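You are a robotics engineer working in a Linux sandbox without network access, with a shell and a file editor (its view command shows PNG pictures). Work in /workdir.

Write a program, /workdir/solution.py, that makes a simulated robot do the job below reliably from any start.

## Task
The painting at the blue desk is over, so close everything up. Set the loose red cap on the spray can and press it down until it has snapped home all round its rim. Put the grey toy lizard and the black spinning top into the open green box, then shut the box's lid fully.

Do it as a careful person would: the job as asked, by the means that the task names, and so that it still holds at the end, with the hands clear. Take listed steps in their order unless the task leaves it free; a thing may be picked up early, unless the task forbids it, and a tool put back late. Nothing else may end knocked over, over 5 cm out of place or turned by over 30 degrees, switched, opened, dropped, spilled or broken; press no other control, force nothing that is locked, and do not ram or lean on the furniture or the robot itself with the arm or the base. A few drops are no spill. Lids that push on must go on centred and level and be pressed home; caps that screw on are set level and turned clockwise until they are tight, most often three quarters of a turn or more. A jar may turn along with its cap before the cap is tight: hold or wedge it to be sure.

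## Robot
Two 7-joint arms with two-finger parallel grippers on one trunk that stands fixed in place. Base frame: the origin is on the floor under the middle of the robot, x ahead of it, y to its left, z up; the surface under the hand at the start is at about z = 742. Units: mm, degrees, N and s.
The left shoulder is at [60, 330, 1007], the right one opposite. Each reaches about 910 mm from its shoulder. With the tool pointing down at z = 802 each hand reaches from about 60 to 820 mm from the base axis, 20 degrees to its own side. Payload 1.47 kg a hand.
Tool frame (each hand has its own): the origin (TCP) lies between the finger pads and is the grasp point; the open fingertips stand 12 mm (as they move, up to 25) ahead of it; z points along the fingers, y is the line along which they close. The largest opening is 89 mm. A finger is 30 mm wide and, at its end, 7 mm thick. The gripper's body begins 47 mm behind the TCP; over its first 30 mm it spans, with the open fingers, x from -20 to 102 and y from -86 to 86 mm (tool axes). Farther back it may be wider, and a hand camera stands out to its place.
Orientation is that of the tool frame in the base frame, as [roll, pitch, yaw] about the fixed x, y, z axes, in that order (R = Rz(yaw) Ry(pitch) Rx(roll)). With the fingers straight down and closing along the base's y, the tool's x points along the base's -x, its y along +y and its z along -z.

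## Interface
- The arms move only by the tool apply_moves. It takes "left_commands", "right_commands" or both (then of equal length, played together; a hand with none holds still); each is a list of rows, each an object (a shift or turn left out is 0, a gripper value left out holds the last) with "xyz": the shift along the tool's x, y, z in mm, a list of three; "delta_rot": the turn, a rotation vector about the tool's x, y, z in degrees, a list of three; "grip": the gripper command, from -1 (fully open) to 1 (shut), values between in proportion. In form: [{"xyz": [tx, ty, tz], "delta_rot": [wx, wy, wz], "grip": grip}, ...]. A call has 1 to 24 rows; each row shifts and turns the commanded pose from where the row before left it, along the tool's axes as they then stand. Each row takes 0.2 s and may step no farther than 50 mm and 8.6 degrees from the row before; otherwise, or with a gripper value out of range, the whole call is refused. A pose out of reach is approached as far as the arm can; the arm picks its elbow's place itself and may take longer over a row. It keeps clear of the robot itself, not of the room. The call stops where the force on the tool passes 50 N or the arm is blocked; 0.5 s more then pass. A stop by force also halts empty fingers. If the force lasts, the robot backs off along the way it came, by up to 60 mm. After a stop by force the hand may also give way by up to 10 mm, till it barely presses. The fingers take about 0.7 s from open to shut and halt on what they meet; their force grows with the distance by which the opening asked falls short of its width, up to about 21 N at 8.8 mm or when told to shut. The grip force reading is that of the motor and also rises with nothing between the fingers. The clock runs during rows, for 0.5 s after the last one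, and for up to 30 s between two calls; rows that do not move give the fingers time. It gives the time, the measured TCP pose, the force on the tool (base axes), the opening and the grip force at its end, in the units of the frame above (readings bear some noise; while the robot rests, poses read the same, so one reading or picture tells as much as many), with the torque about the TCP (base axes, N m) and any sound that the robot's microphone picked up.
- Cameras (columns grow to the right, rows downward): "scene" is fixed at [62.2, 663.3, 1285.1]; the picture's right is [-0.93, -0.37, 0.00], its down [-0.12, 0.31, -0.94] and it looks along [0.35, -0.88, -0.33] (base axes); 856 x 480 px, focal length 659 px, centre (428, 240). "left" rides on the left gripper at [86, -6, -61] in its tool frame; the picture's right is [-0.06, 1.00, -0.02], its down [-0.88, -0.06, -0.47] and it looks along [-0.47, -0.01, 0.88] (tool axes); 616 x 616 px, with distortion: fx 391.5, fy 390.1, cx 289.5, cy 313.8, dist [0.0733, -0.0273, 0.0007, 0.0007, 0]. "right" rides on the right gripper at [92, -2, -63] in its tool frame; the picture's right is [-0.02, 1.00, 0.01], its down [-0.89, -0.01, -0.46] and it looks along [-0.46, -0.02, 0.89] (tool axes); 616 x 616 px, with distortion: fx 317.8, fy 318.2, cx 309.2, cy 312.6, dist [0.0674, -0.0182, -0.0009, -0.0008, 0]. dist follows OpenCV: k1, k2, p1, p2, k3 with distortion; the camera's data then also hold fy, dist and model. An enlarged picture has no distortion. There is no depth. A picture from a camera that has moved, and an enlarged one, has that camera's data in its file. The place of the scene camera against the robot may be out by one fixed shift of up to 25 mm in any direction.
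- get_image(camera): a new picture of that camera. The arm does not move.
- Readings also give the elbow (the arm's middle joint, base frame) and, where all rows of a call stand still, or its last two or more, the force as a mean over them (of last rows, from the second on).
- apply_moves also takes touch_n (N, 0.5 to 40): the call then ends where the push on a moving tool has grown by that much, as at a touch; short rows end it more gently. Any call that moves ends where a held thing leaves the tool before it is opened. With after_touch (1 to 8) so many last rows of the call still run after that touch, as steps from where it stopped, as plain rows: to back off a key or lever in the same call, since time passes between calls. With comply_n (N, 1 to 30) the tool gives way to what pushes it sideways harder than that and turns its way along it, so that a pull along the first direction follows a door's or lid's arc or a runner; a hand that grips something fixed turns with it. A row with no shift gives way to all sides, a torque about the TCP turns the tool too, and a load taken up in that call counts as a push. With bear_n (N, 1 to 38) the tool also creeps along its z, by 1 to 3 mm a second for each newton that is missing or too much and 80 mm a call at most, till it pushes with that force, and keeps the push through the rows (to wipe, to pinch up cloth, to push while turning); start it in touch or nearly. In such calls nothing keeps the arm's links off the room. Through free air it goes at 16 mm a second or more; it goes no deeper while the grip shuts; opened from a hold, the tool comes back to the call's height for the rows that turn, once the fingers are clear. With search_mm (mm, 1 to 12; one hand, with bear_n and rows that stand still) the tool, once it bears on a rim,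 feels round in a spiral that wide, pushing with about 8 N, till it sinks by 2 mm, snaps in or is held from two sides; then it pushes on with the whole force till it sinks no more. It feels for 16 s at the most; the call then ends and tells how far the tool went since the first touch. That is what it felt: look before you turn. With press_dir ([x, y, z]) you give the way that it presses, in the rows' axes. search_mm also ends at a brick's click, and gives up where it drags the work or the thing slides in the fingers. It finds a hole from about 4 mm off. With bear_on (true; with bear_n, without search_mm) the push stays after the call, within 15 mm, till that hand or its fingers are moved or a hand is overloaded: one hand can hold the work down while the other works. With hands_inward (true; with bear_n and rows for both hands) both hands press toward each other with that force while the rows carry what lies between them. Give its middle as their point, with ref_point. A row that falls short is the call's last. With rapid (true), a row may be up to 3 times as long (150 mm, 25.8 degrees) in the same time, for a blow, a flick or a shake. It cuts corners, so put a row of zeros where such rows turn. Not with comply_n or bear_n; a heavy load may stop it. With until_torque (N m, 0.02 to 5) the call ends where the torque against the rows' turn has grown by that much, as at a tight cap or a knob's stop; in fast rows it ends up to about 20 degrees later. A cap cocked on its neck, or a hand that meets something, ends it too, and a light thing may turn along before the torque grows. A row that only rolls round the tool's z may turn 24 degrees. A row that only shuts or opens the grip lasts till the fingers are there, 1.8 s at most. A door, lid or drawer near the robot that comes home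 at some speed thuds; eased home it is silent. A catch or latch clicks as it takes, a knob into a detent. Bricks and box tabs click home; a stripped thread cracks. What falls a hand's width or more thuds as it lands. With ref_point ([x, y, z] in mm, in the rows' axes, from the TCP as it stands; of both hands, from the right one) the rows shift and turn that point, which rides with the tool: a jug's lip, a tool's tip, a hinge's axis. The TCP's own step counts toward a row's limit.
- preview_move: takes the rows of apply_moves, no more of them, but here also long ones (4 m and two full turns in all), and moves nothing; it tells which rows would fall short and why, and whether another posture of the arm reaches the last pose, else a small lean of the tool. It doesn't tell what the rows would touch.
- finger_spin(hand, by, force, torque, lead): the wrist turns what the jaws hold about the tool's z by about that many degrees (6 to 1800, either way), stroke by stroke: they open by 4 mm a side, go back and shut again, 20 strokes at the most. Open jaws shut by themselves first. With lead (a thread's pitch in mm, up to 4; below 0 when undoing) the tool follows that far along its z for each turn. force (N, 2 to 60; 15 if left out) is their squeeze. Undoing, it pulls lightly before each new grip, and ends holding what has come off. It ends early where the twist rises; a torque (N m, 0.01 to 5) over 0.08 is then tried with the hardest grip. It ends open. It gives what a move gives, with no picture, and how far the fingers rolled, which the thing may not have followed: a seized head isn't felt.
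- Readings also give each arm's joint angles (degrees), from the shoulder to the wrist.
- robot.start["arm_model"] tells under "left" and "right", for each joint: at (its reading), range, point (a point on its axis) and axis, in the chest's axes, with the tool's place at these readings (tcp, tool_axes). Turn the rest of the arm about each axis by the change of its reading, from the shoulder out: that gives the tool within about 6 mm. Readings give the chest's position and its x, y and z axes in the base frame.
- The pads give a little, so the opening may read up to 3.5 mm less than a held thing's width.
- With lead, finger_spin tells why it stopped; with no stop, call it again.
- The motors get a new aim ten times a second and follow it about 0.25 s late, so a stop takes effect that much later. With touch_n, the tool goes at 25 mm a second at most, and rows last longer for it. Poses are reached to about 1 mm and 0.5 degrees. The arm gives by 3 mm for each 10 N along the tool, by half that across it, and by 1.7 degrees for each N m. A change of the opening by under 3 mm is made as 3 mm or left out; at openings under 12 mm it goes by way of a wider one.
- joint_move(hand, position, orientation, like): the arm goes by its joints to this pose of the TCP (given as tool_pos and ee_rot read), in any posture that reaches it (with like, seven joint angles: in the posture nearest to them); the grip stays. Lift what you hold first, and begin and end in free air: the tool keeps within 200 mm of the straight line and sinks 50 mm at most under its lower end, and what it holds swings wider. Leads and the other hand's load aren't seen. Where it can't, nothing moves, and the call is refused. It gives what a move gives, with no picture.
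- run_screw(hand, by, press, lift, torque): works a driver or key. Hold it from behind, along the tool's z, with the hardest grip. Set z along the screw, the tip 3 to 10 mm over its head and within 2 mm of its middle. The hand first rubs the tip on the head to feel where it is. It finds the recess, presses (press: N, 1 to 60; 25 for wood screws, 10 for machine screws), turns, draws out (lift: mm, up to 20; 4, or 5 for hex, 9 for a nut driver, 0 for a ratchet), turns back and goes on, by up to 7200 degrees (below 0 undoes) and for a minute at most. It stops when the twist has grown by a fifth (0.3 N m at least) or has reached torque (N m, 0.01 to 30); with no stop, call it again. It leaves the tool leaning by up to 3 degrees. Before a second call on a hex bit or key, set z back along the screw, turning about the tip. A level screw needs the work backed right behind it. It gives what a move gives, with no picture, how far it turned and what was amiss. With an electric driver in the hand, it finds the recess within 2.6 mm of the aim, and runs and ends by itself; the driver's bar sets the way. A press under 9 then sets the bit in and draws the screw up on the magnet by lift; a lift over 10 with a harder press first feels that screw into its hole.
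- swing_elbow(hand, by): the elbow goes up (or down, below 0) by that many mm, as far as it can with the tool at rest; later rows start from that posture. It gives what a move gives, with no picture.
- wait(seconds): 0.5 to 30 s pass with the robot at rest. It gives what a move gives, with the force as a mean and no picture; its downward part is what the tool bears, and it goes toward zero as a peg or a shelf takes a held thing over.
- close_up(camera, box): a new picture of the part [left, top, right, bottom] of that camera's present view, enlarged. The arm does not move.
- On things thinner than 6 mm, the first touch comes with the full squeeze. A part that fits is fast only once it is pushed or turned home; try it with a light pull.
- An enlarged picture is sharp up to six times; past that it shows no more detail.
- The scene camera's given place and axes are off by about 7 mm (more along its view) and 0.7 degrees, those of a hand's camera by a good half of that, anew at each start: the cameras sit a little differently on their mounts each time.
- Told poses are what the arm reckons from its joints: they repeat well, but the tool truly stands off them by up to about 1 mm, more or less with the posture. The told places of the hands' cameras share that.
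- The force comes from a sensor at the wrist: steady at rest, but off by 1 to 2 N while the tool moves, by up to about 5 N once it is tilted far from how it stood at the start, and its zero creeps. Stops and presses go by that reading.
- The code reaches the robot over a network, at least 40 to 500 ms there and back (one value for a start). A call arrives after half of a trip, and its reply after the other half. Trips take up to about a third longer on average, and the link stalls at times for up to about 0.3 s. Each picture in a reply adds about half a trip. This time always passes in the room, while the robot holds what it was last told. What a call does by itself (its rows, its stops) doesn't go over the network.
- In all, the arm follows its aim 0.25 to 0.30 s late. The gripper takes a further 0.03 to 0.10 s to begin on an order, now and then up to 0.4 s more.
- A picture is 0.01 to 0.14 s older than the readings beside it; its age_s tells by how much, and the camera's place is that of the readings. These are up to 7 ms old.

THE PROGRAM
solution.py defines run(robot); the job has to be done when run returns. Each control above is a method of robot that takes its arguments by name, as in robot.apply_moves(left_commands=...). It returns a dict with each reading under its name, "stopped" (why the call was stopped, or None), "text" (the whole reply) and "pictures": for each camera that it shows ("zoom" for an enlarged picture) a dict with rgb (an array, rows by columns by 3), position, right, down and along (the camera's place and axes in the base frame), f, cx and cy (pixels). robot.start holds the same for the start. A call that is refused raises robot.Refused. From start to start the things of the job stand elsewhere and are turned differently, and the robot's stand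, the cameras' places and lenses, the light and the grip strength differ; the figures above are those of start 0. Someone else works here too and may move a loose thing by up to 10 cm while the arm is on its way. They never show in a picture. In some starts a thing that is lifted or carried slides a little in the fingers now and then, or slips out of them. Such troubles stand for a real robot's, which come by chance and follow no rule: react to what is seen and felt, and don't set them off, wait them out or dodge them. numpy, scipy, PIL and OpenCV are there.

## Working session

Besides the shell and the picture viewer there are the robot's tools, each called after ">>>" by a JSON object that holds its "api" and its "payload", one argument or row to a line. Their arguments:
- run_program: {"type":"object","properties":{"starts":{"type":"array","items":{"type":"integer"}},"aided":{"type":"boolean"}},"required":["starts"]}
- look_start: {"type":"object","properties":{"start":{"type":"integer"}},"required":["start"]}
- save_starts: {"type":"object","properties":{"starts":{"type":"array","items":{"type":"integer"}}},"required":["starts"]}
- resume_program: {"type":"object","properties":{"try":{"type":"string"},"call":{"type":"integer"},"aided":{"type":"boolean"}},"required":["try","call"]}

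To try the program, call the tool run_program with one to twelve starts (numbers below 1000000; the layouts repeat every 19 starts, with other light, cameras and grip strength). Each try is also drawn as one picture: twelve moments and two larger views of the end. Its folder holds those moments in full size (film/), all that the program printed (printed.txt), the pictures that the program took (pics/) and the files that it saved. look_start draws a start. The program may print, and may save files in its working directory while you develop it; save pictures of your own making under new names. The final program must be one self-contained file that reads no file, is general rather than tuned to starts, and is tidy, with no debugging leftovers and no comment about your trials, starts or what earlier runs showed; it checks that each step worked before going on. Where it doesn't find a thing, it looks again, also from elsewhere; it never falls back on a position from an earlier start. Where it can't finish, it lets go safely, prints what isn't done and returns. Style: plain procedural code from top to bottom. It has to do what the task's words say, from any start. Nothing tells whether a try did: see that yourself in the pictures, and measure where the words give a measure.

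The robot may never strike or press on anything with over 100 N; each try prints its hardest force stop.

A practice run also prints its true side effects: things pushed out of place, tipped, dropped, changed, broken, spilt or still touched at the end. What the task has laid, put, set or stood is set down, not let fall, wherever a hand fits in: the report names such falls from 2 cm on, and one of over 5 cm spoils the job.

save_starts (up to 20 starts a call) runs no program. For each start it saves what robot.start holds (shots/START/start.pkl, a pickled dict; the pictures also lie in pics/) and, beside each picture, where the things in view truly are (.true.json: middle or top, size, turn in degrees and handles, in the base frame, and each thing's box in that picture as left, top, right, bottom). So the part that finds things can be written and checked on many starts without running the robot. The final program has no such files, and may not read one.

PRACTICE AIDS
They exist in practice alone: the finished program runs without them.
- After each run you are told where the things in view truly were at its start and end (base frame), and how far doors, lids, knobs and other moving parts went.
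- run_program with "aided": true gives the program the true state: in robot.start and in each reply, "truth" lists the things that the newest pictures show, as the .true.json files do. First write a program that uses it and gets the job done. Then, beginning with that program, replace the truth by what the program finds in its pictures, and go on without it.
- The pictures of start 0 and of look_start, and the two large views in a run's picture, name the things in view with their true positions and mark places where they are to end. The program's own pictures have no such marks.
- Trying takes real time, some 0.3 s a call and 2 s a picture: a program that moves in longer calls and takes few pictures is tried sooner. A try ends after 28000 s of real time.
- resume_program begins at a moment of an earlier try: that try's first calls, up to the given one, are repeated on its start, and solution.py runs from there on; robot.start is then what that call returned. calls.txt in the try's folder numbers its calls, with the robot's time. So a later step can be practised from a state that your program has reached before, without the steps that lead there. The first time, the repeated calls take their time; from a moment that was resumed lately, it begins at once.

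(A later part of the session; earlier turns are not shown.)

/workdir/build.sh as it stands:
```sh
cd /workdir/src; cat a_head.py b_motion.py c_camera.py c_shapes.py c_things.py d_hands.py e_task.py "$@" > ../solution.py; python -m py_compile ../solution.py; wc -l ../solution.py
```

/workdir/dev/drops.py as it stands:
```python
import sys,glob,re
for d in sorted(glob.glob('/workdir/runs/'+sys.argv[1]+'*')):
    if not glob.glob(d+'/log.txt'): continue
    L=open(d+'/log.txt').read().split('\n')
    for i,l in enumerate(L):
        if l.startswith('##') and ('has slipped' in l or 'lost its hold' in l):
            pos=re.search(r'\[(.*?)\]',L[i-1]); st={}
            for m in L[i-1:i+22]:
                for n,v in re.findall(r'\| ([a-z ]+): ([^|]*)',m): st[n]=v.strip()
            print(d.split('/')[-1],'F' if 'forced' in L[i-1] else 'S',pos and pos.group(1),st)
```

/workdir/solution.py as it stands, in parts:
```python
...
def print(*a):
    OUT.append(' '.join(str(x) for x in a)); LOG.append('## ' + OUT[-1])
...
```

>>> {"api": "run_program", "payload": {
  "starts": [51,52,53,54,55,56],
  "aided": true
}}

```text
start 51: the program ran to its end; ended at 519 s after 321 calls; force stops 0; side effects: none; picture: runs/031_start51/film.png
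truly, at the start (base frame, mm): spray can middle [316.0, 50.0, 831.0], turned -105.0 degrees; toy lizard middle [655.0, -416.0, 742.0], turned -88.0 degrees; green parts box inside top [376.0, -121.0, 740.0], turned -89.0 degrees; spinning top middle [620.0, -268.0, 763.0], turned 30.0 degrees; green parts box lid middle [427.0, -120.0, 911.0], turned to 112.0 degrees (shut 0.0, open 112.0); green parts box middle [373.0, -121.0, 796.0], turned -89.0 degrees; spool feeder lid middle [649.0, 40.0, 929.0], turned to -0.0 degrees (shut 0.0, open 72.0); filament spool middle [657.0, -91.0, 860.0], turned -1.0 degrees; model tower middle [538.0, -468.0, 770.0], turned -91.0 degrees; lid middle [423.0, 153.0, 764.0], turned -56.0 degrees; filament spool middle [661.0, 85.0, 860.0], turned -1.0 degrees; toy lizard middle [579.0, -394.0, 742.0], turned -31.0 degrees; nozzle tray middle [627.0, -301.0, 751.0], turned -78.0 degrees; filament spool middle [659.0, -3.0, 860.0], turned -1.0 degrees; brass nozzle middle [632.0, -326.0, 745.0], turned -68.0 degrees; filament spool middle [664.0, 173.0, 860.0], turned 178.0 degrees
truly, at the end (base frame, mm): spray can middle [319.0, 48.0, 831.0], turned -105.0 degrees; green parts box inside top [377.0, -121.0, 740.0], turned -89.0 degrees; green parts box lid middle [377.0, -121.0, 841.0], turned to -0.0 degrees (shut 0.0, open 112.0); lid middle [319.0, 48.0, 919.0], turned -57.0 degrees; green parts box middle [375.0, -121.0, 796.0], turned -89.0 degrees; spool feeder dry button middle [500.0, -152.0, 772.0], slid to -0.0 (shut 0.0, open 3.0); gantry lead middle [493.0, 285.0, 817.0]; open printer preheat button middle [365.0, 311.0, 763.0], slid to -0.0 (shut 0.0, open 3.0); open printer stop button middle [366.0, 339.0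, 763.0], slid to -0.0 (shut 0.0, open 3.0); open printer start button middle [367.0, 367.0, 763.0], slid to -0.0 (shut 0.0, open 3.0); open printer next file button middle [367.0, 395.0, 763.0], slid to -0.0 (shut 0.0, open 3.0); filament spool middle [657.0, -91.0, 860.0], turned -1.0 degrees; spool feeder lid middle [649.0, 40.0, 929.0], turned to -0.0 degrees (shut 0.0, open 72.0); filament spool middle [659.0, -3.0, 860.0], turned -1.0 degrees; open printer gantry middle [603.0, 520.0, 985.0], slid to -0.0 (shut -112.0, open 100.0); spool feeder middle [648.0, 32.0, 801.0], turned -91.0 degrees
truly, parts that move: green parts box lid turns from 0 (shut) to 112 (open) degrees: 112 at the start, -0 to 112 on the way, -0 at the end; spool feeder lid turns from 0 (shut) to 72 (open) degrees: -0 at the start, -0 to -0 on the way, -0 at the end; open printer preheat button slides from 0 (shut) to 3 (open) mm: -0 at the start, -0 to -0 on the way, -0 at the end; spool feeder dry button slides from 0 (shut) to 3 (open) mm: -0 at the start, -0 to -0 on the way, -0 at the end; open printer stop button slides from 0 (shut) to 3 (open) mm: -0 at the start, -0 to -0 on the way, -0 at the end; open printer start button slides from 0 (shut) to 3 (open) mm: -0 at the start, -0 to -0 on the way, -0 at the end; open printer next file button slides from 0 (shut) to 3 (open) mm: -0 at the start, -0 to -0 on the way, -0 at the end; open printer gantry slides from -112 (shut) to 100 (open) mm: -0 at the start, -0 to -0 on the way, -0 at the end

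start 52: the program ran to its end; ended at 487 s after 313 calls; force stops 0; side effects: none; picture: runs/031_start52/film.png
truly, at the start (base frame, mm): spray can middle [374.0, 219.0, 830.0], turned -70.0 degrees; toy lizard middle [790.0, -313.0, 752.0], turned -64.0 degrees; green parts box inside top [469.0, -55.0, 751.0], turned -78.0 degrees; spinning top middle [759.0, -176.0, 773.0], turned -49.0 degrees; green parts box lid middle [515.0, -45.0, 921.0], turned to 108.4 degrees (shut 0.0, open 112.0); green parts box middle [467.0, -55.0, 806.0], turned -78.0 degrees; spool feeder lid middle [725.0, 131.0, 939.0], turned to -0.0 degrees (shut 0.0, open 72.0)
truly, at the end (base frame, mm): spray can middle [376.0, 218.0, 830.0], turned -68.0 degrees; green parts box inside top [469.0, -54.0, 751.0], turned -78.0 degrees; spinning top middle [480.0, -82.0, 773.0], turned -86.0 degrees; green parts box lid middle [469.0, -54.0, 850.0], turned to -0.0 degrees (shut 0.0, open 112.0); lid middle [376.0, 218.0, 907.0], turned -55.0 degrees; green parts box middle [467.0, -55.0, 806.0], turned -78.0 degrees; spool feeder dry button middle [602.0, -79.0, 782.0], slid to -0.0 (shut 0.0, open 3.0); open printer preheat button middle [409.0, 363.0, 773.0], slid to -0.0 (shut 0.0, open 3.0); open printer stop button middle [406.0, 391.0, 773.0], slid to -0.0 (shut 0.0, open 3.0); gantry lead middle [534.0, 356.0, 827.0]; open printer start button middle [403.0, 419.0, 773.0], slid to -0.0 (shut 0.0, open 3.0); filament spool middle [750.0, 2.0, 870.0], turned 6.0 degrees; spool feeder lid middle [725.0, 131.0, 939.0], turned to -0.0 degrees (shut 0.0, open 72.0); open printer next file button middle [400.0, 447.0, 773.0], slid to -0.0 (shut 0.0,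 open 3.0); filament spool middle [741.0, 89.0, 870.0], turned 6.0 degrees; open printer power switch middle [393.0, 519.0, 783.0], turned to 50.0 degrees (shut 0.0, open 50.0)
truly, parts that move: green parts box lid turns from 0 (shut) to 112 (open) degrees: 108.4 at the start, -0 to 108.4 on the way, -0 at the end; spool feeder lid turns from 0 (shut) to 72 (open) degrees: -0 at the start, -0 to -0 on the way, -0 at the end; open printer preheat button slides from 0 (shut) to 3 (open) mm: -0 at the start, -0 to -0 on the way, -0 at the end; open printer stop button slides from 0 (shut) to 3 (open) mm: -0 at the start, -0 to -0 on the way, -0 at the end; open printer start button slides from 0 (shut) to 3 (open) mm: -0 at the start, -0 to -0 on the way, -0 at the end; spool feeder dry button slides from 0 (shut) to 3 (open) mm: -0 at the start, -0 to -0 on the way, -0 at the end; open printer next file button slides from 0 (shut) to 3 (open) mm: -0 at the start, -0 to -0 on the way, -0 at the end; open printer power switch turns from 0 (shut) to 50 (open) degrees: 50 at the start, 50 to 50 on the way, 50 at the end

start 53: the program ran to its end; ended at 636 s after 368 calls; force stops 0; side effects: none; picture: runs/031_start53/film.png
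truly, at the start (base frame, mm): spray can middle [300.0, 23.0, 843.0], turned -101.0 degrees; toy lizard middle [619.0, -439.0, 760.0], turned -88.0 degrees; green parts box inside top [356.0, -110.0, 758.0], turned -87.0 degrees; spinning top middle [633.0, -304.0, 781.0], turned -123.0 degrees; green parts box lid middle [402.0, -108.0, 927.0], turned to 108.2 degrees (shut 0.0, open 112.0); spool feeder lid middle [648.0, 12.0, 947.0], turned to -0.0 degrees (shut 0.0, open 72.0); green parts box middle [353.0, -110.0, 813.0], turned -87.0 degrees; filament spool middle [655.0, -32.0, 877.0], turned -6.0 degrees; filament spool middle [664.0, 55.0, 877.0], turned -6.0 degrees; lid middle [372.0, 201.0, 780.0], turned -107.0 degrees; filament spool middle [645.0, -120.0, 877.0], turned -6.0 degrees; gantry lead middle [517.0, 263.0, 834.0]; spool feeder dry button middle [484.0, -168.0, 789.0], slid to -0.0 (shut 0.0, open 3.0); filament spool middle [673.0, 143.0, 877.0], turned 173.0 degrees; spool feeder middle [646.0, 4.0, 819.0], turned -96.0 degrees; model tower middle [468.0, -463.0, 787.0], turned -118.0 degrees
truly, at the end (base frame, mm): spray can middle [300.0, 22.0, 843.0], turned -100.0 degrees; green parts box inside top [357.0, -110.0, 758.0], turned -87.0 degrees; green parts box lid middle [357.0, -110.0, 857.0], turned to -0.0 degrees (shut 0.0, open 112.0); lid middle [300.0, 22.0, 926.0], turned -103.0 degrees; green parts box middle [354.0, -110.0, 813.0], turned -87.0 degrees; spool feeder dry button middle [484.0, -168.0, 789.0], slid to -0.0 (shut 0.0, open 3.0); open printer preheat button middle [387.0, 304.0, 780.0], slid to -0.0 (shut 0.0, open 3.0); open printer stop button middle [390.0, 332.0, 780.0], slid to -0.0 (shut 0.0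, open 3.0); gantry lead middle [517.0, 263.0, 834.0]; open printer start button middle [393.0, 360.0, 780.0], slid to -0.0 (shut 0.0, open 3.0); open printer next file button middle [395.0, 388.0, 780.0], slid to -0.0 (shut 0.0, open 3.0); spool feeder lid middle [648.0, 12.0, 947.0], turned to -0.0 degrees (shut 0.0, open 72.0); open printer power switch middle [403.0, 460.0, 791.0], turned to 50.0 degrees (shut 0.0, open 50.0); filament spool middle [645.0, -120.0, 877.0], turned -6.0 degrees; filament spool middle [655.0, -32.0, 877.0], turned -6.0 degrees; open printer gantry middle [640.0, 493.0, 1003.0], slid to -0.0 (shut -112.0, open 100.0)
truly, parts that move: green parts box lid turns from 0 (shut) to 112 (open) degrees: 108.2 at the start, -0 to 108.2 on the way, -0 at the end; spool feeder lid turns from 0 (shut) to 72 (open) degrees: -0 at the start, -0 to -0 on the way, -0 at the end; spool feeder dry button slides from 0 (shut) to 3 (open) mm: -0 at the start, -0 to -0 on the way, -0 at the end; open printer preheat button slides from 0 (shut) to 3 (open) mm: -0 at the start, -0 to -0 on the way, -0 at the end; open printer power switch turns from 0 (shut) to 50 (open) degrees: 50 at the start, 50 to 50 on the way, 50 at the end; open printer stop button slides from 0 (shut) to 3 (open) mm: -0 at the start, -0 to -0 on the way, -0 at the end; open printer start button slides from 0 (shut) to 3 (open) mm: -0 at the start, -0 to -0 on the way, -0 at the end; open printer next file button slides from 0 (shut) to 3 (open) mm: -0 at the start, -0 to -0 on the way, -0 at the end

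start 54: the program ran to its end; ended at 760 s after 462 calls; force stops 0; side effects: none; picture: runs/031_start54/film.png
truly, at the start (base frame, mm): spray can middle [310.0, 155.0, 845.0], turned -83.0 degrees; toy lizard middle [730.0, -378.0, 758.0], turned -83.0 degrees; green parts box inside top [427.0, -107.0, 756.0], turned -87.0 degrees; spinning top middle [738.0, -240.0, 779.0], turned 23.0 degrees; green parts box lid middle [477.0, -105.0, 925.0], turned to 112.0 degrees (shut 0.0, open 112.0); spool feeder lid middle [688.0, 74.0, 945.0], turned to -0.0 degrees (shut 0.0, open 72.0); green parts box middle [425.0, -107.0, 811.0], turned -87.0 degrees; lid middle [424.0, 156.0, 779.0], turned -121.0 degrees; gantry lead middle [514.0, 302.0, 832.0]
truly, at the end (base frame, mm): spray can middle [312.0, 154.0, 845.0], turned -83.0 degrees; green parts box inside top [427.0, -107.0, 756.0], turned -87.0 degrees; green parts box lid middle [427.0, -107.0, 855.0], turned to -0.0 degrees (shut 0.0, open 112.0); lid middle [312.0, 154.0, 932.0], turned -123.0 degrees; green parts box middle [425.0, -107.0, 811.0], turned -87.0 degrees; spool feeder dry button middle [555.0, -130.0, 787.0], slid to -0.0 (shut 0.0, open 3.0); open printer preheat button middle [383.0, 321.0, 778.0], slid to -0.0 (shut 0.0, open 3.0); gantry lead middle [514.0, 302.0, 832.0]; open printer stop button middle [381.0, 349.0, 778.0], slid to -0.0 (shut 0.0, open 3.0); open printer start button middle [379.0, 377.0, 778.0], slid to -0.0 (shut 0.0, open 3.0); open printer next file button middle [378.0, 405.0, 778.0], slid to -0.0 (shut 0.0, open 3.0); filament spool middle [706.0, -56.0, 875.0], turned 3.0 degrees; spool feeder lid middle [688.0, 74.0, 945.0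], turned to -0.0 degrees (shut 0.0, open 72.0); open printer power switch middle [373.0, 476.0, 789.0], turned to 50.0 degrees (shut 0.0, open 50.0); filament spool middle [701.0, 32.0, 875.0], turned 3.0 degrees; spool feeder middle [687.0, 66.0, 817.0], turned -87.0 degrees
truly, parts that move: green parts box lid turns from 0 (shut) to 112 (open) degrees: 112 at the start, -0 to 112 on the way, -0 at the end; spool feeder lid turns from 0 (shut) to 72 (open) degrees: -0 at the start, -0 to -0 on the way, -0 at the end; open printer preheat button slides from 0 (shut) to 3 (open) mm: -0 at the start, -0 to -0 on the way, -0 at the end; open printer stop button slides from 0 (shut) to 3 (open) mm: -0 at the start, -0 to -0 on the way, -0 at the end; open printer start button slides from 0 (shut) to 3 (open) mm: -0 at the start, -0 to -0 on the way, -0 at the end; open printer power switch turns from 0 (shut) to 50 (open) degrees: 50 at the start, 50 to 50 on the way, 50 at the end; open printer next file button slides from 0 (shut) to 3 (open) mm: -0 at the start, -0 to -0 on the way, -0 at the end; spool feeder dry button slides from 0 (shut) to 3 (open) mm: -0 at the start, -0 to -0 on the way, -0 at the end

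start 55: the program ran to its end; ended at 694 s after 368 calls; force stops 0; side effects: none; picture: runs/031_start55/film.png
truly, at the start (base frame, mm): spray can middle [262.0, 127.0, 840.0], turned 8.0 degrees; toy lizard middle [642.0, -393.0, 755.0], turned -71.0 degrees; green parts box inside top [350.0, -100.0, 753.0], turned -93.0 degrees; spinning top middle [641.0, -241.0, 776.0], turned -155.0 degrees; green parts box lid middle [402.0, -103.0, 927.0], turned to 112.0 degrees (shut 0.0, open 112.0); spool feeder lid middle [615.0, 63.0, 942.0], turned to -0.0 degrees (shut 0.0, open 72.0); filament spool middle [626.0, 108.0, 872.0], turned 1.0 degrees; filament spool middle [627.0, 20.0, 872.0], turned 1.0 degrees; filament spool middle [624.0, 196.0, 872.0], turned -180.0 degrees; filament spool middle [629.0, -68.0, 872.0], turned 1.0 degrees; lid middle [403.0, 185.0, 775.0], turned -69.0 degrees; green parts box middle [347.0, -100.0, 810.0], turned -93.0 degrees; gantry lead middle [448.0, 300.0, 829.0]; spool feeder middle [614.0, 55.0, 813.0], turned -89.0 degrees
truly, at the end (base frame, mm): spray can middle [263.0, 127.0, 840.0], turned 7.0 degrees; green parts box inside top [351.0, -99.0, 753.0], turned -93.0 degrees; green parts box lid middle [351.0, -99.0, 855.0], turned to -0.0 degrees (shut 0.0, open 112.0); lid middle [263.0, 127.0, 925.0], turned -70.0 degrees; green parts box middle [349.0, -99.0, 810.0], turned -93.0 degrees; gantry lead middle [448.0, 300.0, 829.0]; spool feeder dry button middle [475.0, -136.0, 784.0], slid to -0.0 (shut 0.0, open 3.0); open printer preheat button middle [320.0, 321.0, 775.0], slid to -0.0 (shut 0.0, open 3.0); open printer stop button middle [319.0, 349.0, 775.0], slid to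 -0.0 (shut 0.0, open 3.0); open printer start button middle [319.0, 377.0, 775.0], slid to -0.0 (shut 0.0, open 3.0); open printer next file button middle [318.0, 405.0, 775.0], slid to -0.0 (shut 0.0, open 3.0); filament spool middle [629.0, -68.0, 872.0], turned 1.0 degrees; spool feeder lid middle [615.0, 63.0, 942.0], turned to -0.0 degrees (shut 0.0, open 72.0); open printer gantry middle [548.0, 540.0, 997.0], slid to -0.0 (shut -112.0, open 100.0); filament tube middle [536.0, 554.0, 1174.0]; open printer power switch middle [316.0, 477.0, 785.0], turned to 50.0 degrees (shut 0.0, open 50.0)
truly, parts that move: green parts box lid turns from 0 (shut) to 112 (open) degrees: 112 at the start, -0 to 112 on the way, -0 at the end; spool feeder lid turns from 0 (shut) to 72 (open) degrees: -0 at the start, -0 to -0 on the way, -0 at the end; open printer preheat button slides from 0 (shut) to 3 (open) mm: -0 at the start, -0 to -0 on the way, -0 at the end; open printer stop button slides from 0 (shut) to 3 (open) mm: -0 at the start, -0 to -0 on the way, -0 at the end; open printer start button slides from 0 (shut) to 3 (open) mm: -0 at the start, -0 to -0 on the way, -0 at the end; open printer next file button slides from 0 (shut) to 3 (open) mm: -0 at the start, -0 to -0 on the way, -0 at the end; open printer gantry slides from -112 (shut) to 100 (open) mm: -0 at the start, -0 to -0 on the way, -0 at the end; open printer power switch turns from 0 (shut) to 50 (open) degrees: 50 at the start, 50 to 50 on the way, 50 at the end

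start 56: the program ran to its end; ended at 460 s after 312 calls; force stops 0; side effects: none; picture: runs/031_start56/film.png
truly, at the start (base frame, mm): spray can middle [315.0, 164.0, 839.0], turned 138.0 degrees; toy lizard middle [656.0, -469.0, 759.0], turned -86.0 degrees; green parts box inside top [378.0, -165.0, 758.0], turned -96.0 degrees; spinning top middle [658.0, -324.0, 780.0], turned -41.0 degrees; green parts box lid middle [428.0, -170.0, 934.0], turned to 109.2 degrees (shut 0.0, open 112.0); spool feeder lid middle [654.0, -12.0, 946.0], turned to -0.0 degrees (shut 0.0, open 72.0); lid middle [406.0, 86.0, 778.0], turned -67.0 degrees; gantry lead middle [502.0, 235.0, 834.0]; filament spool middle [667.0, 32.0, 877.0], turned -3.0 degrees; filament spool middle [671.0, 120.0, 877.0], turned 176.0 degrees; filament spool middle [663.0, -56.0, 877.0], turned -3.0 degrees; green parts box middle [376.0, -165.0, 815.0], turned -96.0 degrees; open printer preheat button middle [376.0, 264.0, 780.0], slid to -0.0 (shut 0.0, open 3.0); filament spool middle [659.0, -144.0, 877.0], turned -3.0 degrees; open printer stop button middle [377.0, 292.0, 780.0], slid to -0.0 (shut 0.0, open 3.0); spool feeder middle [652.0, -20.0, 818.0], turned -93.0 degrees
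truly, at the end (base frame, mm): spray can middle [316.0, 163.0, 839.0], turned 138.0 degrees; green parts box lid middle [378.0, -165.0, 861.0], turned to -0.0 degrees (shut 0.0, open 112.0); lid middle [316.0, 163.0, 918.0], turned -67.0 degrees; green parts box middle [376.0, -165.0, 815.0], turned -96.0 degrees; spool feeder dry button middle [501.0, -202.0, 789.0], slid to -0.0 (shut 0.0, open 3.0); open printer stop button middle [377.0, 292.0, 780.0], slid to -0.0 (shut 0.0, open 3.0); open printer start button middle [378.0, 320.0, 780.0], slid to -0.0 (shut 0.0, open 3.0); open printer preheat button middle [376.0, 264.0, 780.0], slid to -0.0 (shut 0.0, open 3.0); gantry lead middle [502.0, 235.0, 834.0]; open printer next file button middle [379.0, 348.0, 780.0], slid to -0.0 (shut 0.0, open 3.0); open printer power switch middle [382.0, 420.0, 790.0], turned to 50.0 degrees (shut 0.0, open 50.0); filament spool middle [659.0, -144.0, 877.0], turned -3.0 degrees; spool feeder lid middle [654.0, -12.0, 946.0], turned to -0.0 degrees (shut 0.0, open 72.0); open printer gantry middle [617.0, 468.0, 1002.0], slid to -0.0 (shut -112.0, open 100.0); filament tube middle [607.0, 483.0, 1179.0]; filament spool middle [663.0, -56.0, 877.0], turned -3.0 degrees
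truly, parts that move: green parts box lid turns from 0 (shut) to 112 (open) degrees: 109.2 at the start, -0 to 109.2 on the way, -0 at the end; spool feeder lid turns from 0 (shut) to 72 (open) degrees: -0 at the start, -0 to -0 on the way, -0 at the end; open printer preheat button slides from 0 (shut) to 3 (open) mm: -0 at the start, -0 to -0 on the way, -0 at the end; open printer stop button slides from 0 (shut) to 3 (open) mm: -0 at the start, -0 to -0 on the way, -0 at the end; open printer start button slides from 0 (shut) to 3 (open) mm: -0 at the start, -0 to -0 on the way, -0 at the end; open printer power switch turns from 0 (shut) to 50 (open) degrees: 50 at the start, 50 to 50 on the way, 50 at the end; open printer next file button slides from 0 (shut) to 3 (open) mm: -0 at the start, -0 to -0 on the way, -0 at the end; open printer gantry slides from -112 (shut) to 100 (open) mm: -0 at the start, -0 to -0 on the way, -0 at the end
```

```bash
cd /workdir/dev && export OMP_NUM_THREADS=1; python sm.py 031; python drops.py 031
```

```text
031_start51 Fcap100 Fcan86 G(419,152 y12 l10 w68) cap100 cap100 cap98 L G(314,49 y11 l10 w68) can44! held(0.6 0.3 -1.6 0.1 -0.1 91) f9.7 p-15.9 cap93 h9.4 p-1.2snap cap88 Fbox88 Fbox85 box80 c0 Fliz85 G(651,-390 y92 l0 w22) liz76! liz71! f6.9 liz58! box78 f10.4 box77 c7 Fbox84 box78 c6 Ftop85 G(621,-266 y75 l10 w50) top88! top79 top48 box75 f11.9 box75 c29 Fbox88 f18.3 p-4.5click box78 <<Done: th>>
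031_start52 Fcap100 Fcan86 G(514,196 y20 l20 w61) cap100 cap100 cap94 L(-9,1/-18,3) G(371,218 y20 l20 w60) can48 held(0.2 0.5 -0.6 0.2 -0.2 96) f11.1 p-1.7snap cap84 h9.4 cap88 Fbox93 Fbox87 box73 c0 Fliz85 G(776,-292 y116 l0 w22) liz83! liz70 f5.9 liz56 box76 f11.2 box81 c8 Fbox87 box77 c8 Ftop78 G(758,-176 y75 l10 w50) top86! top71 top68 box75 f7.6 box73 c31 Fbox88 f18.9 p-4.3click box81 <<Done: th>>
031_start53 Fcap97 Fcan83 G(369,200 y20 l10 w64) cap100 cap100 cap94 L G(298,23 y20 l10 w65) can43 held(-1.1 -0.1 2.2 0.1 -0.1 95) f9.6 p-4.5snap cap90 h9.0 cap86 Fbox80 Fbox81 box78 c0 Fliz89 G(616,-438 y92 l0 w22) liz80 liz71! liz10! <<the lizard is not where it should be>>
   Fbox84 box77 c0 Fliz85 G(589,-515 y92 l0 w22) liz67 liz62 f5.6 liz60! box76 box77 c3 Fbox81 box77 c4 Ftop80 G(633,-303 y75 l10 w50) top90! top75 top75 box72! f5.3 box74 c26 Fbox81 f20.1 p-4.4click box76 <<Done: th>>
031_start54 Fcap100 Fcan87 G(422,155 y44 l0 w68) cap100 cap100 cap100 L G(309,155 y44 l0 w68) can44 held(0.2 0.7 -1.2 -0 0.9 94) f9.3 p-6.9snap cap81 h8.6 cap86 Fbox91 Fbox90 box80 c0 Fliz87 G(725,-364 y98 l0 w22) liz81 liz21 <<the lizard is not where it should be>>
   Fbox88 box84 c0 Fliz84 G(713,-407 y8 l0 w69) liz73 liz51 liz12 <<the lizard is not where it should be>>
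   Fbox88 box83 c0 Fliz82 G(713,-407 y188 l0 w69) liz77 liz75 liz68 <<so wide a grip does not fit into the box: the toy has to be taken anew>>
   Fbox88 box83 c0 Fliz85 G(436,-303 y130 l0 w22) liz87 liz61 f5.2 liz56! box81 box82 c9 Fbox90 box84 c9 Ftop77 G(737,-237 y75 l10 w50) top85! top73 top60! box68 f7.0 box85 c33 Fbox92 f19.6 p-5.1click box85 <<Done: th>>
031_start55 Fcap100 Fcan80 G(400,182 y52 l20 w67) cap100 cap100 cap96 L G(260,124 y52 l20 w67) can50 held(0.2 0.5 -0.7 0.2 -0.1 93) f10.1 p-3.5snap cap95 h9.1 cap97 Fbox87 Fbox85 box82 c0 Fliz88 G(641,-391 y20 l0 w69) liz84 liz79 f3.0 liz38 <<so wide a grip does not fit into the box: the toy has to be taken anew>>
   Fbox84 box81 c0 Fliz87 G(369,-288 y130 l0 w22) liz69 liz63 f4.9 liz52 box82 box83 c8 Fbox84 box84 c8 Ftop81 G(641,-239 y105 l10 w50) top80! top75 top48 box74 f6.0 box82 c29 Fbox86 f19.2 p-4.9click box80 <<Done: th>>
031_start56 Fcap100 Fcan86 G(404,86 y12 l10 w62) cap100 cap100 cap87 L G(313,163 y12 l10 w62) can51 held(0.7 -0.3 -0.5 -0 -0.1 91) f10.0 p-1.6snap cap93 h9.2 cap93 Fbox80 Fbox76 box83 c0 Fliz82 G(654,-444 y94 l0 w22) liz88 liz81 f5.5 liz64 <<SLIP>>
   Fbox90 box81 c7 Fbox77 box81 c7 Ftop83 G(659,-322 y75 l10 w50) top84! top73 top55 box74 f21.4 box80 c12 Fbox76 f20.6 p-4.6click box85 <<Done: th>>
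031_start56 S 360.4, -154.9, 897.7 {'grey': '400 -186 763 t0 y-82'}
```

```bash
cd /workdir && grep -n "spinning top\|grey:" runs/031_start56/log.txt | cut -c1-260 | tail -25; ls runs/031_start56/pics | tail -12
```

```text
2:1 apply_moves right t2.6 [329.5, -400.4, 954.3] [179.8, -0.2, -140.1] w88.7 F[0.0, -0.1, 0.1] q[-50, -44, 30, 151, 21, 70, 104] e[-31, -180, 1247]   | lid: 406 86 778 t0 y-67 | spray can: 315 164 839 t0 y138 | grey: 656 -469 759 t0 y-86 | black: 575 -446 759
209:205 apply_moves right t291.9 [654.0, -443.3, 785.0] [-179.6, -0.2, -85.5] w32.4 F[-0.1, 0.2, 0.6] q[-143, -65, 111, 90, 64, 70, 41] e[309, -205, 1111] stopped in row 17 (right hand): the forc  | grey: 656 -470 759 t0 y-85
213:208 apply_moves right t295.6 [653.9, -443.3, 785.7] [-179.7, -0.1, -85.5] w22.0 F[0.0, 0.2, 2.6] q[-143, -65, 111, 89, 64, 70, 41] e[309, -205, 1112]   | grey: 654 -470 759 t0 y-86
214:209 apply_moves right t300.2 [398.9, -353.4, 820.6] [179.8, 10.2, -140.4] w22.0 F[0.0, 0.1, -0.3] q[-84, -57, 77, 153, 75, 67, 80] e[86, -86, 1175]   | grey: 382 -366 789 t14 y-141
215:210 apply_moves right t305.2 [360.4, -154.9, 897.7] [-175.0, 27.4, -157.0] w11.2 F[-0.2, 0.0, -0.2] q[-5, -45, 52, 167, 49, 26, 160] e[-123, -270, 1234] stopped in row 14 (right hand): the held  | grey: 400 -186 763 t0 y-82
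274:274 apply_moves right t395.9 [660.1, -322.2, 811.6] [-179.9, 10.0, -104.7] w49.1 F[0.0, 0.1, 0.0] q[-133, -62, 108, 92, 71, 76, 65] e[279, -169, 1129]   | spinning top: 659 -324 780 t0 y-41
275:275 apply_moves right t400.1 [399.0, -354.0, 846.7] [-179.8, 9.9, -140.2] w49.1 F[-0.1, -0.1, -0.6] q[-82, -61, 72, 152, 71, 73, 81] e[78, -77, 1161]   | spinning top: 397 -356 810 t0 y-77
276:276 apply_moves right t404.3 [349.4, -169.1, 924.6] [-162.3, 15.7, -155.9] w49.1 F[-0.5, -0.2, -0.4] q[-30, -78, 65, 154, 54, 67, 152] e[-157, -145, 1089]   | spinning top: 356 -179 889 t18 y-99
277:277 wait right   | spinning top: 356 -179 890 t18 y-99
280:279 apply_moves right t411.2 [373.1, -175.1, 835.1] [-164.2, 11.5, -156.9] w49.1 F[-0.1, -0.2, -0.2] q[-41, -70, 83, 153, 68, 57, 147] e[-113, -110, 1110]   | spinning top: 376 -185 799 t16 y-98
281:280 apply_moves right t412.6 [374.9, -176.4, 826.4] [-164.8, 10.7, -157.1] w49.1 F[-0.5, 0.1, 0.0] q[-42, -69, 84, 153, 69, 56, 146] e[-104, -106, 1112] stopped in row 4 (right hand): the force  | grey: 401 -186 763 t0 y-82 | spinning top: 377 -187 790 t15
283:281 apply_moves right t414.3 [374.7, -177.0, 826.3] [-164.8, 10.1, -157.1] w56.3 F[-0.5, 0.0, -0.3] q[-43, -69, 84, 153, 68, 57, 146] e[-103, -104, 1115]   | grey: 404 -184 763 t0 y-80 | spinning top: 366 -210 776 t71 y-99
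318_right.json
318_right.png
326_right.json
326_right.png
331_right.json
331_right.png
334_right.json
334_right.png
337_right.json
337_right.png
354_right.json
354_right.png
```

View /workdir/runs/031_start56/film.png

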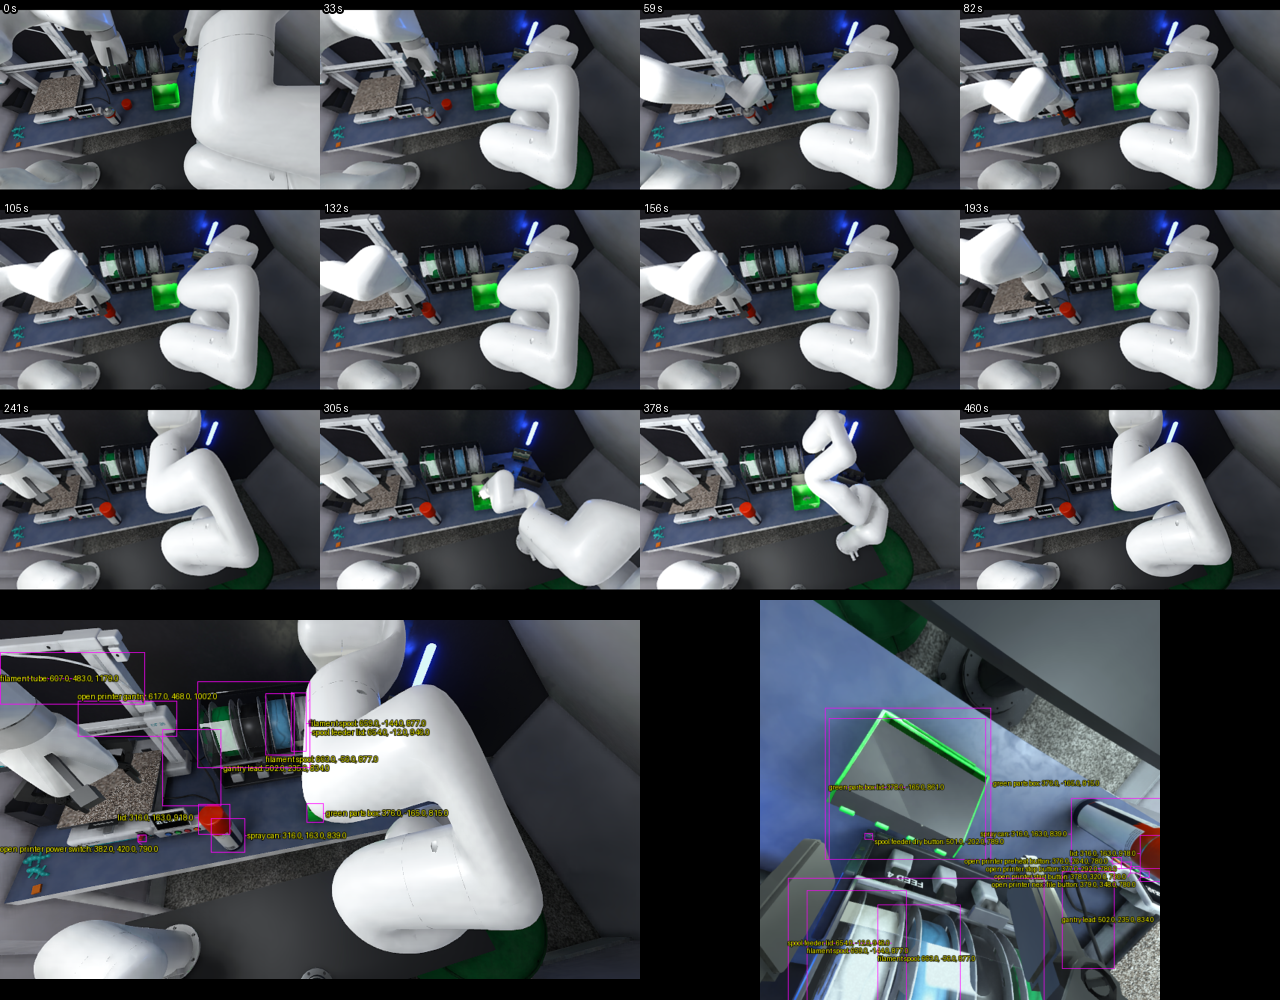

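```bash
cd /workdir && rm -rf dev/src_031 && cp -r src dev/src_031 && bash build.sh && python - <<'E'
import ast,collections
src=open('solution.py').read(); t=ast.parse(src)
loads=collections.Counter(n.id for n in ast.walk(t) if isinstance(n,ast.Name) and isinstance(n.ctx,ast.Load))
for n in t.body:
    names=[]
    if isinstance(n,(ast.FunctionDef,ast.ClassDef)): names=[n.name]
    elif isinstance(n,ast.Assign): names=[x.id for tt in n.targets for x in ast.walk(tt) if isinstance(x,ast.Name)]
    elif isinstance(n,(ast.Import,ast.ImportFrom)): names=[a.asname or a.name for a in n.names]
    for k in names:
        if not loads[k]: print('unused',k)
for f in ast.walk(t):
    if isinstance(f,ast.FunctionDef):
        L={n.id for n in ast.walk(f) if isinstance(n,ast.Name) and isinstance(n.ctx,ast.Load)}
        S={n.id for n in ast.walk(f) if isinstance(n,ast.Name) and isinstance(n.ctx,ast.Store)}|{a.arg for a in f.args.args}
        for k in S-L-{'_'}: print(f.name,'unused local',k)
E
grep -n "truth\|open(\|start \|trial" solution.py
```

```text
1154 ../solution.py
unused run
82:    """Where a pose or a thing ends up that rides along with a move from start to end."""
165:        shift = np.r_[(start - present(job, hand))[:2], -2.0]
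```

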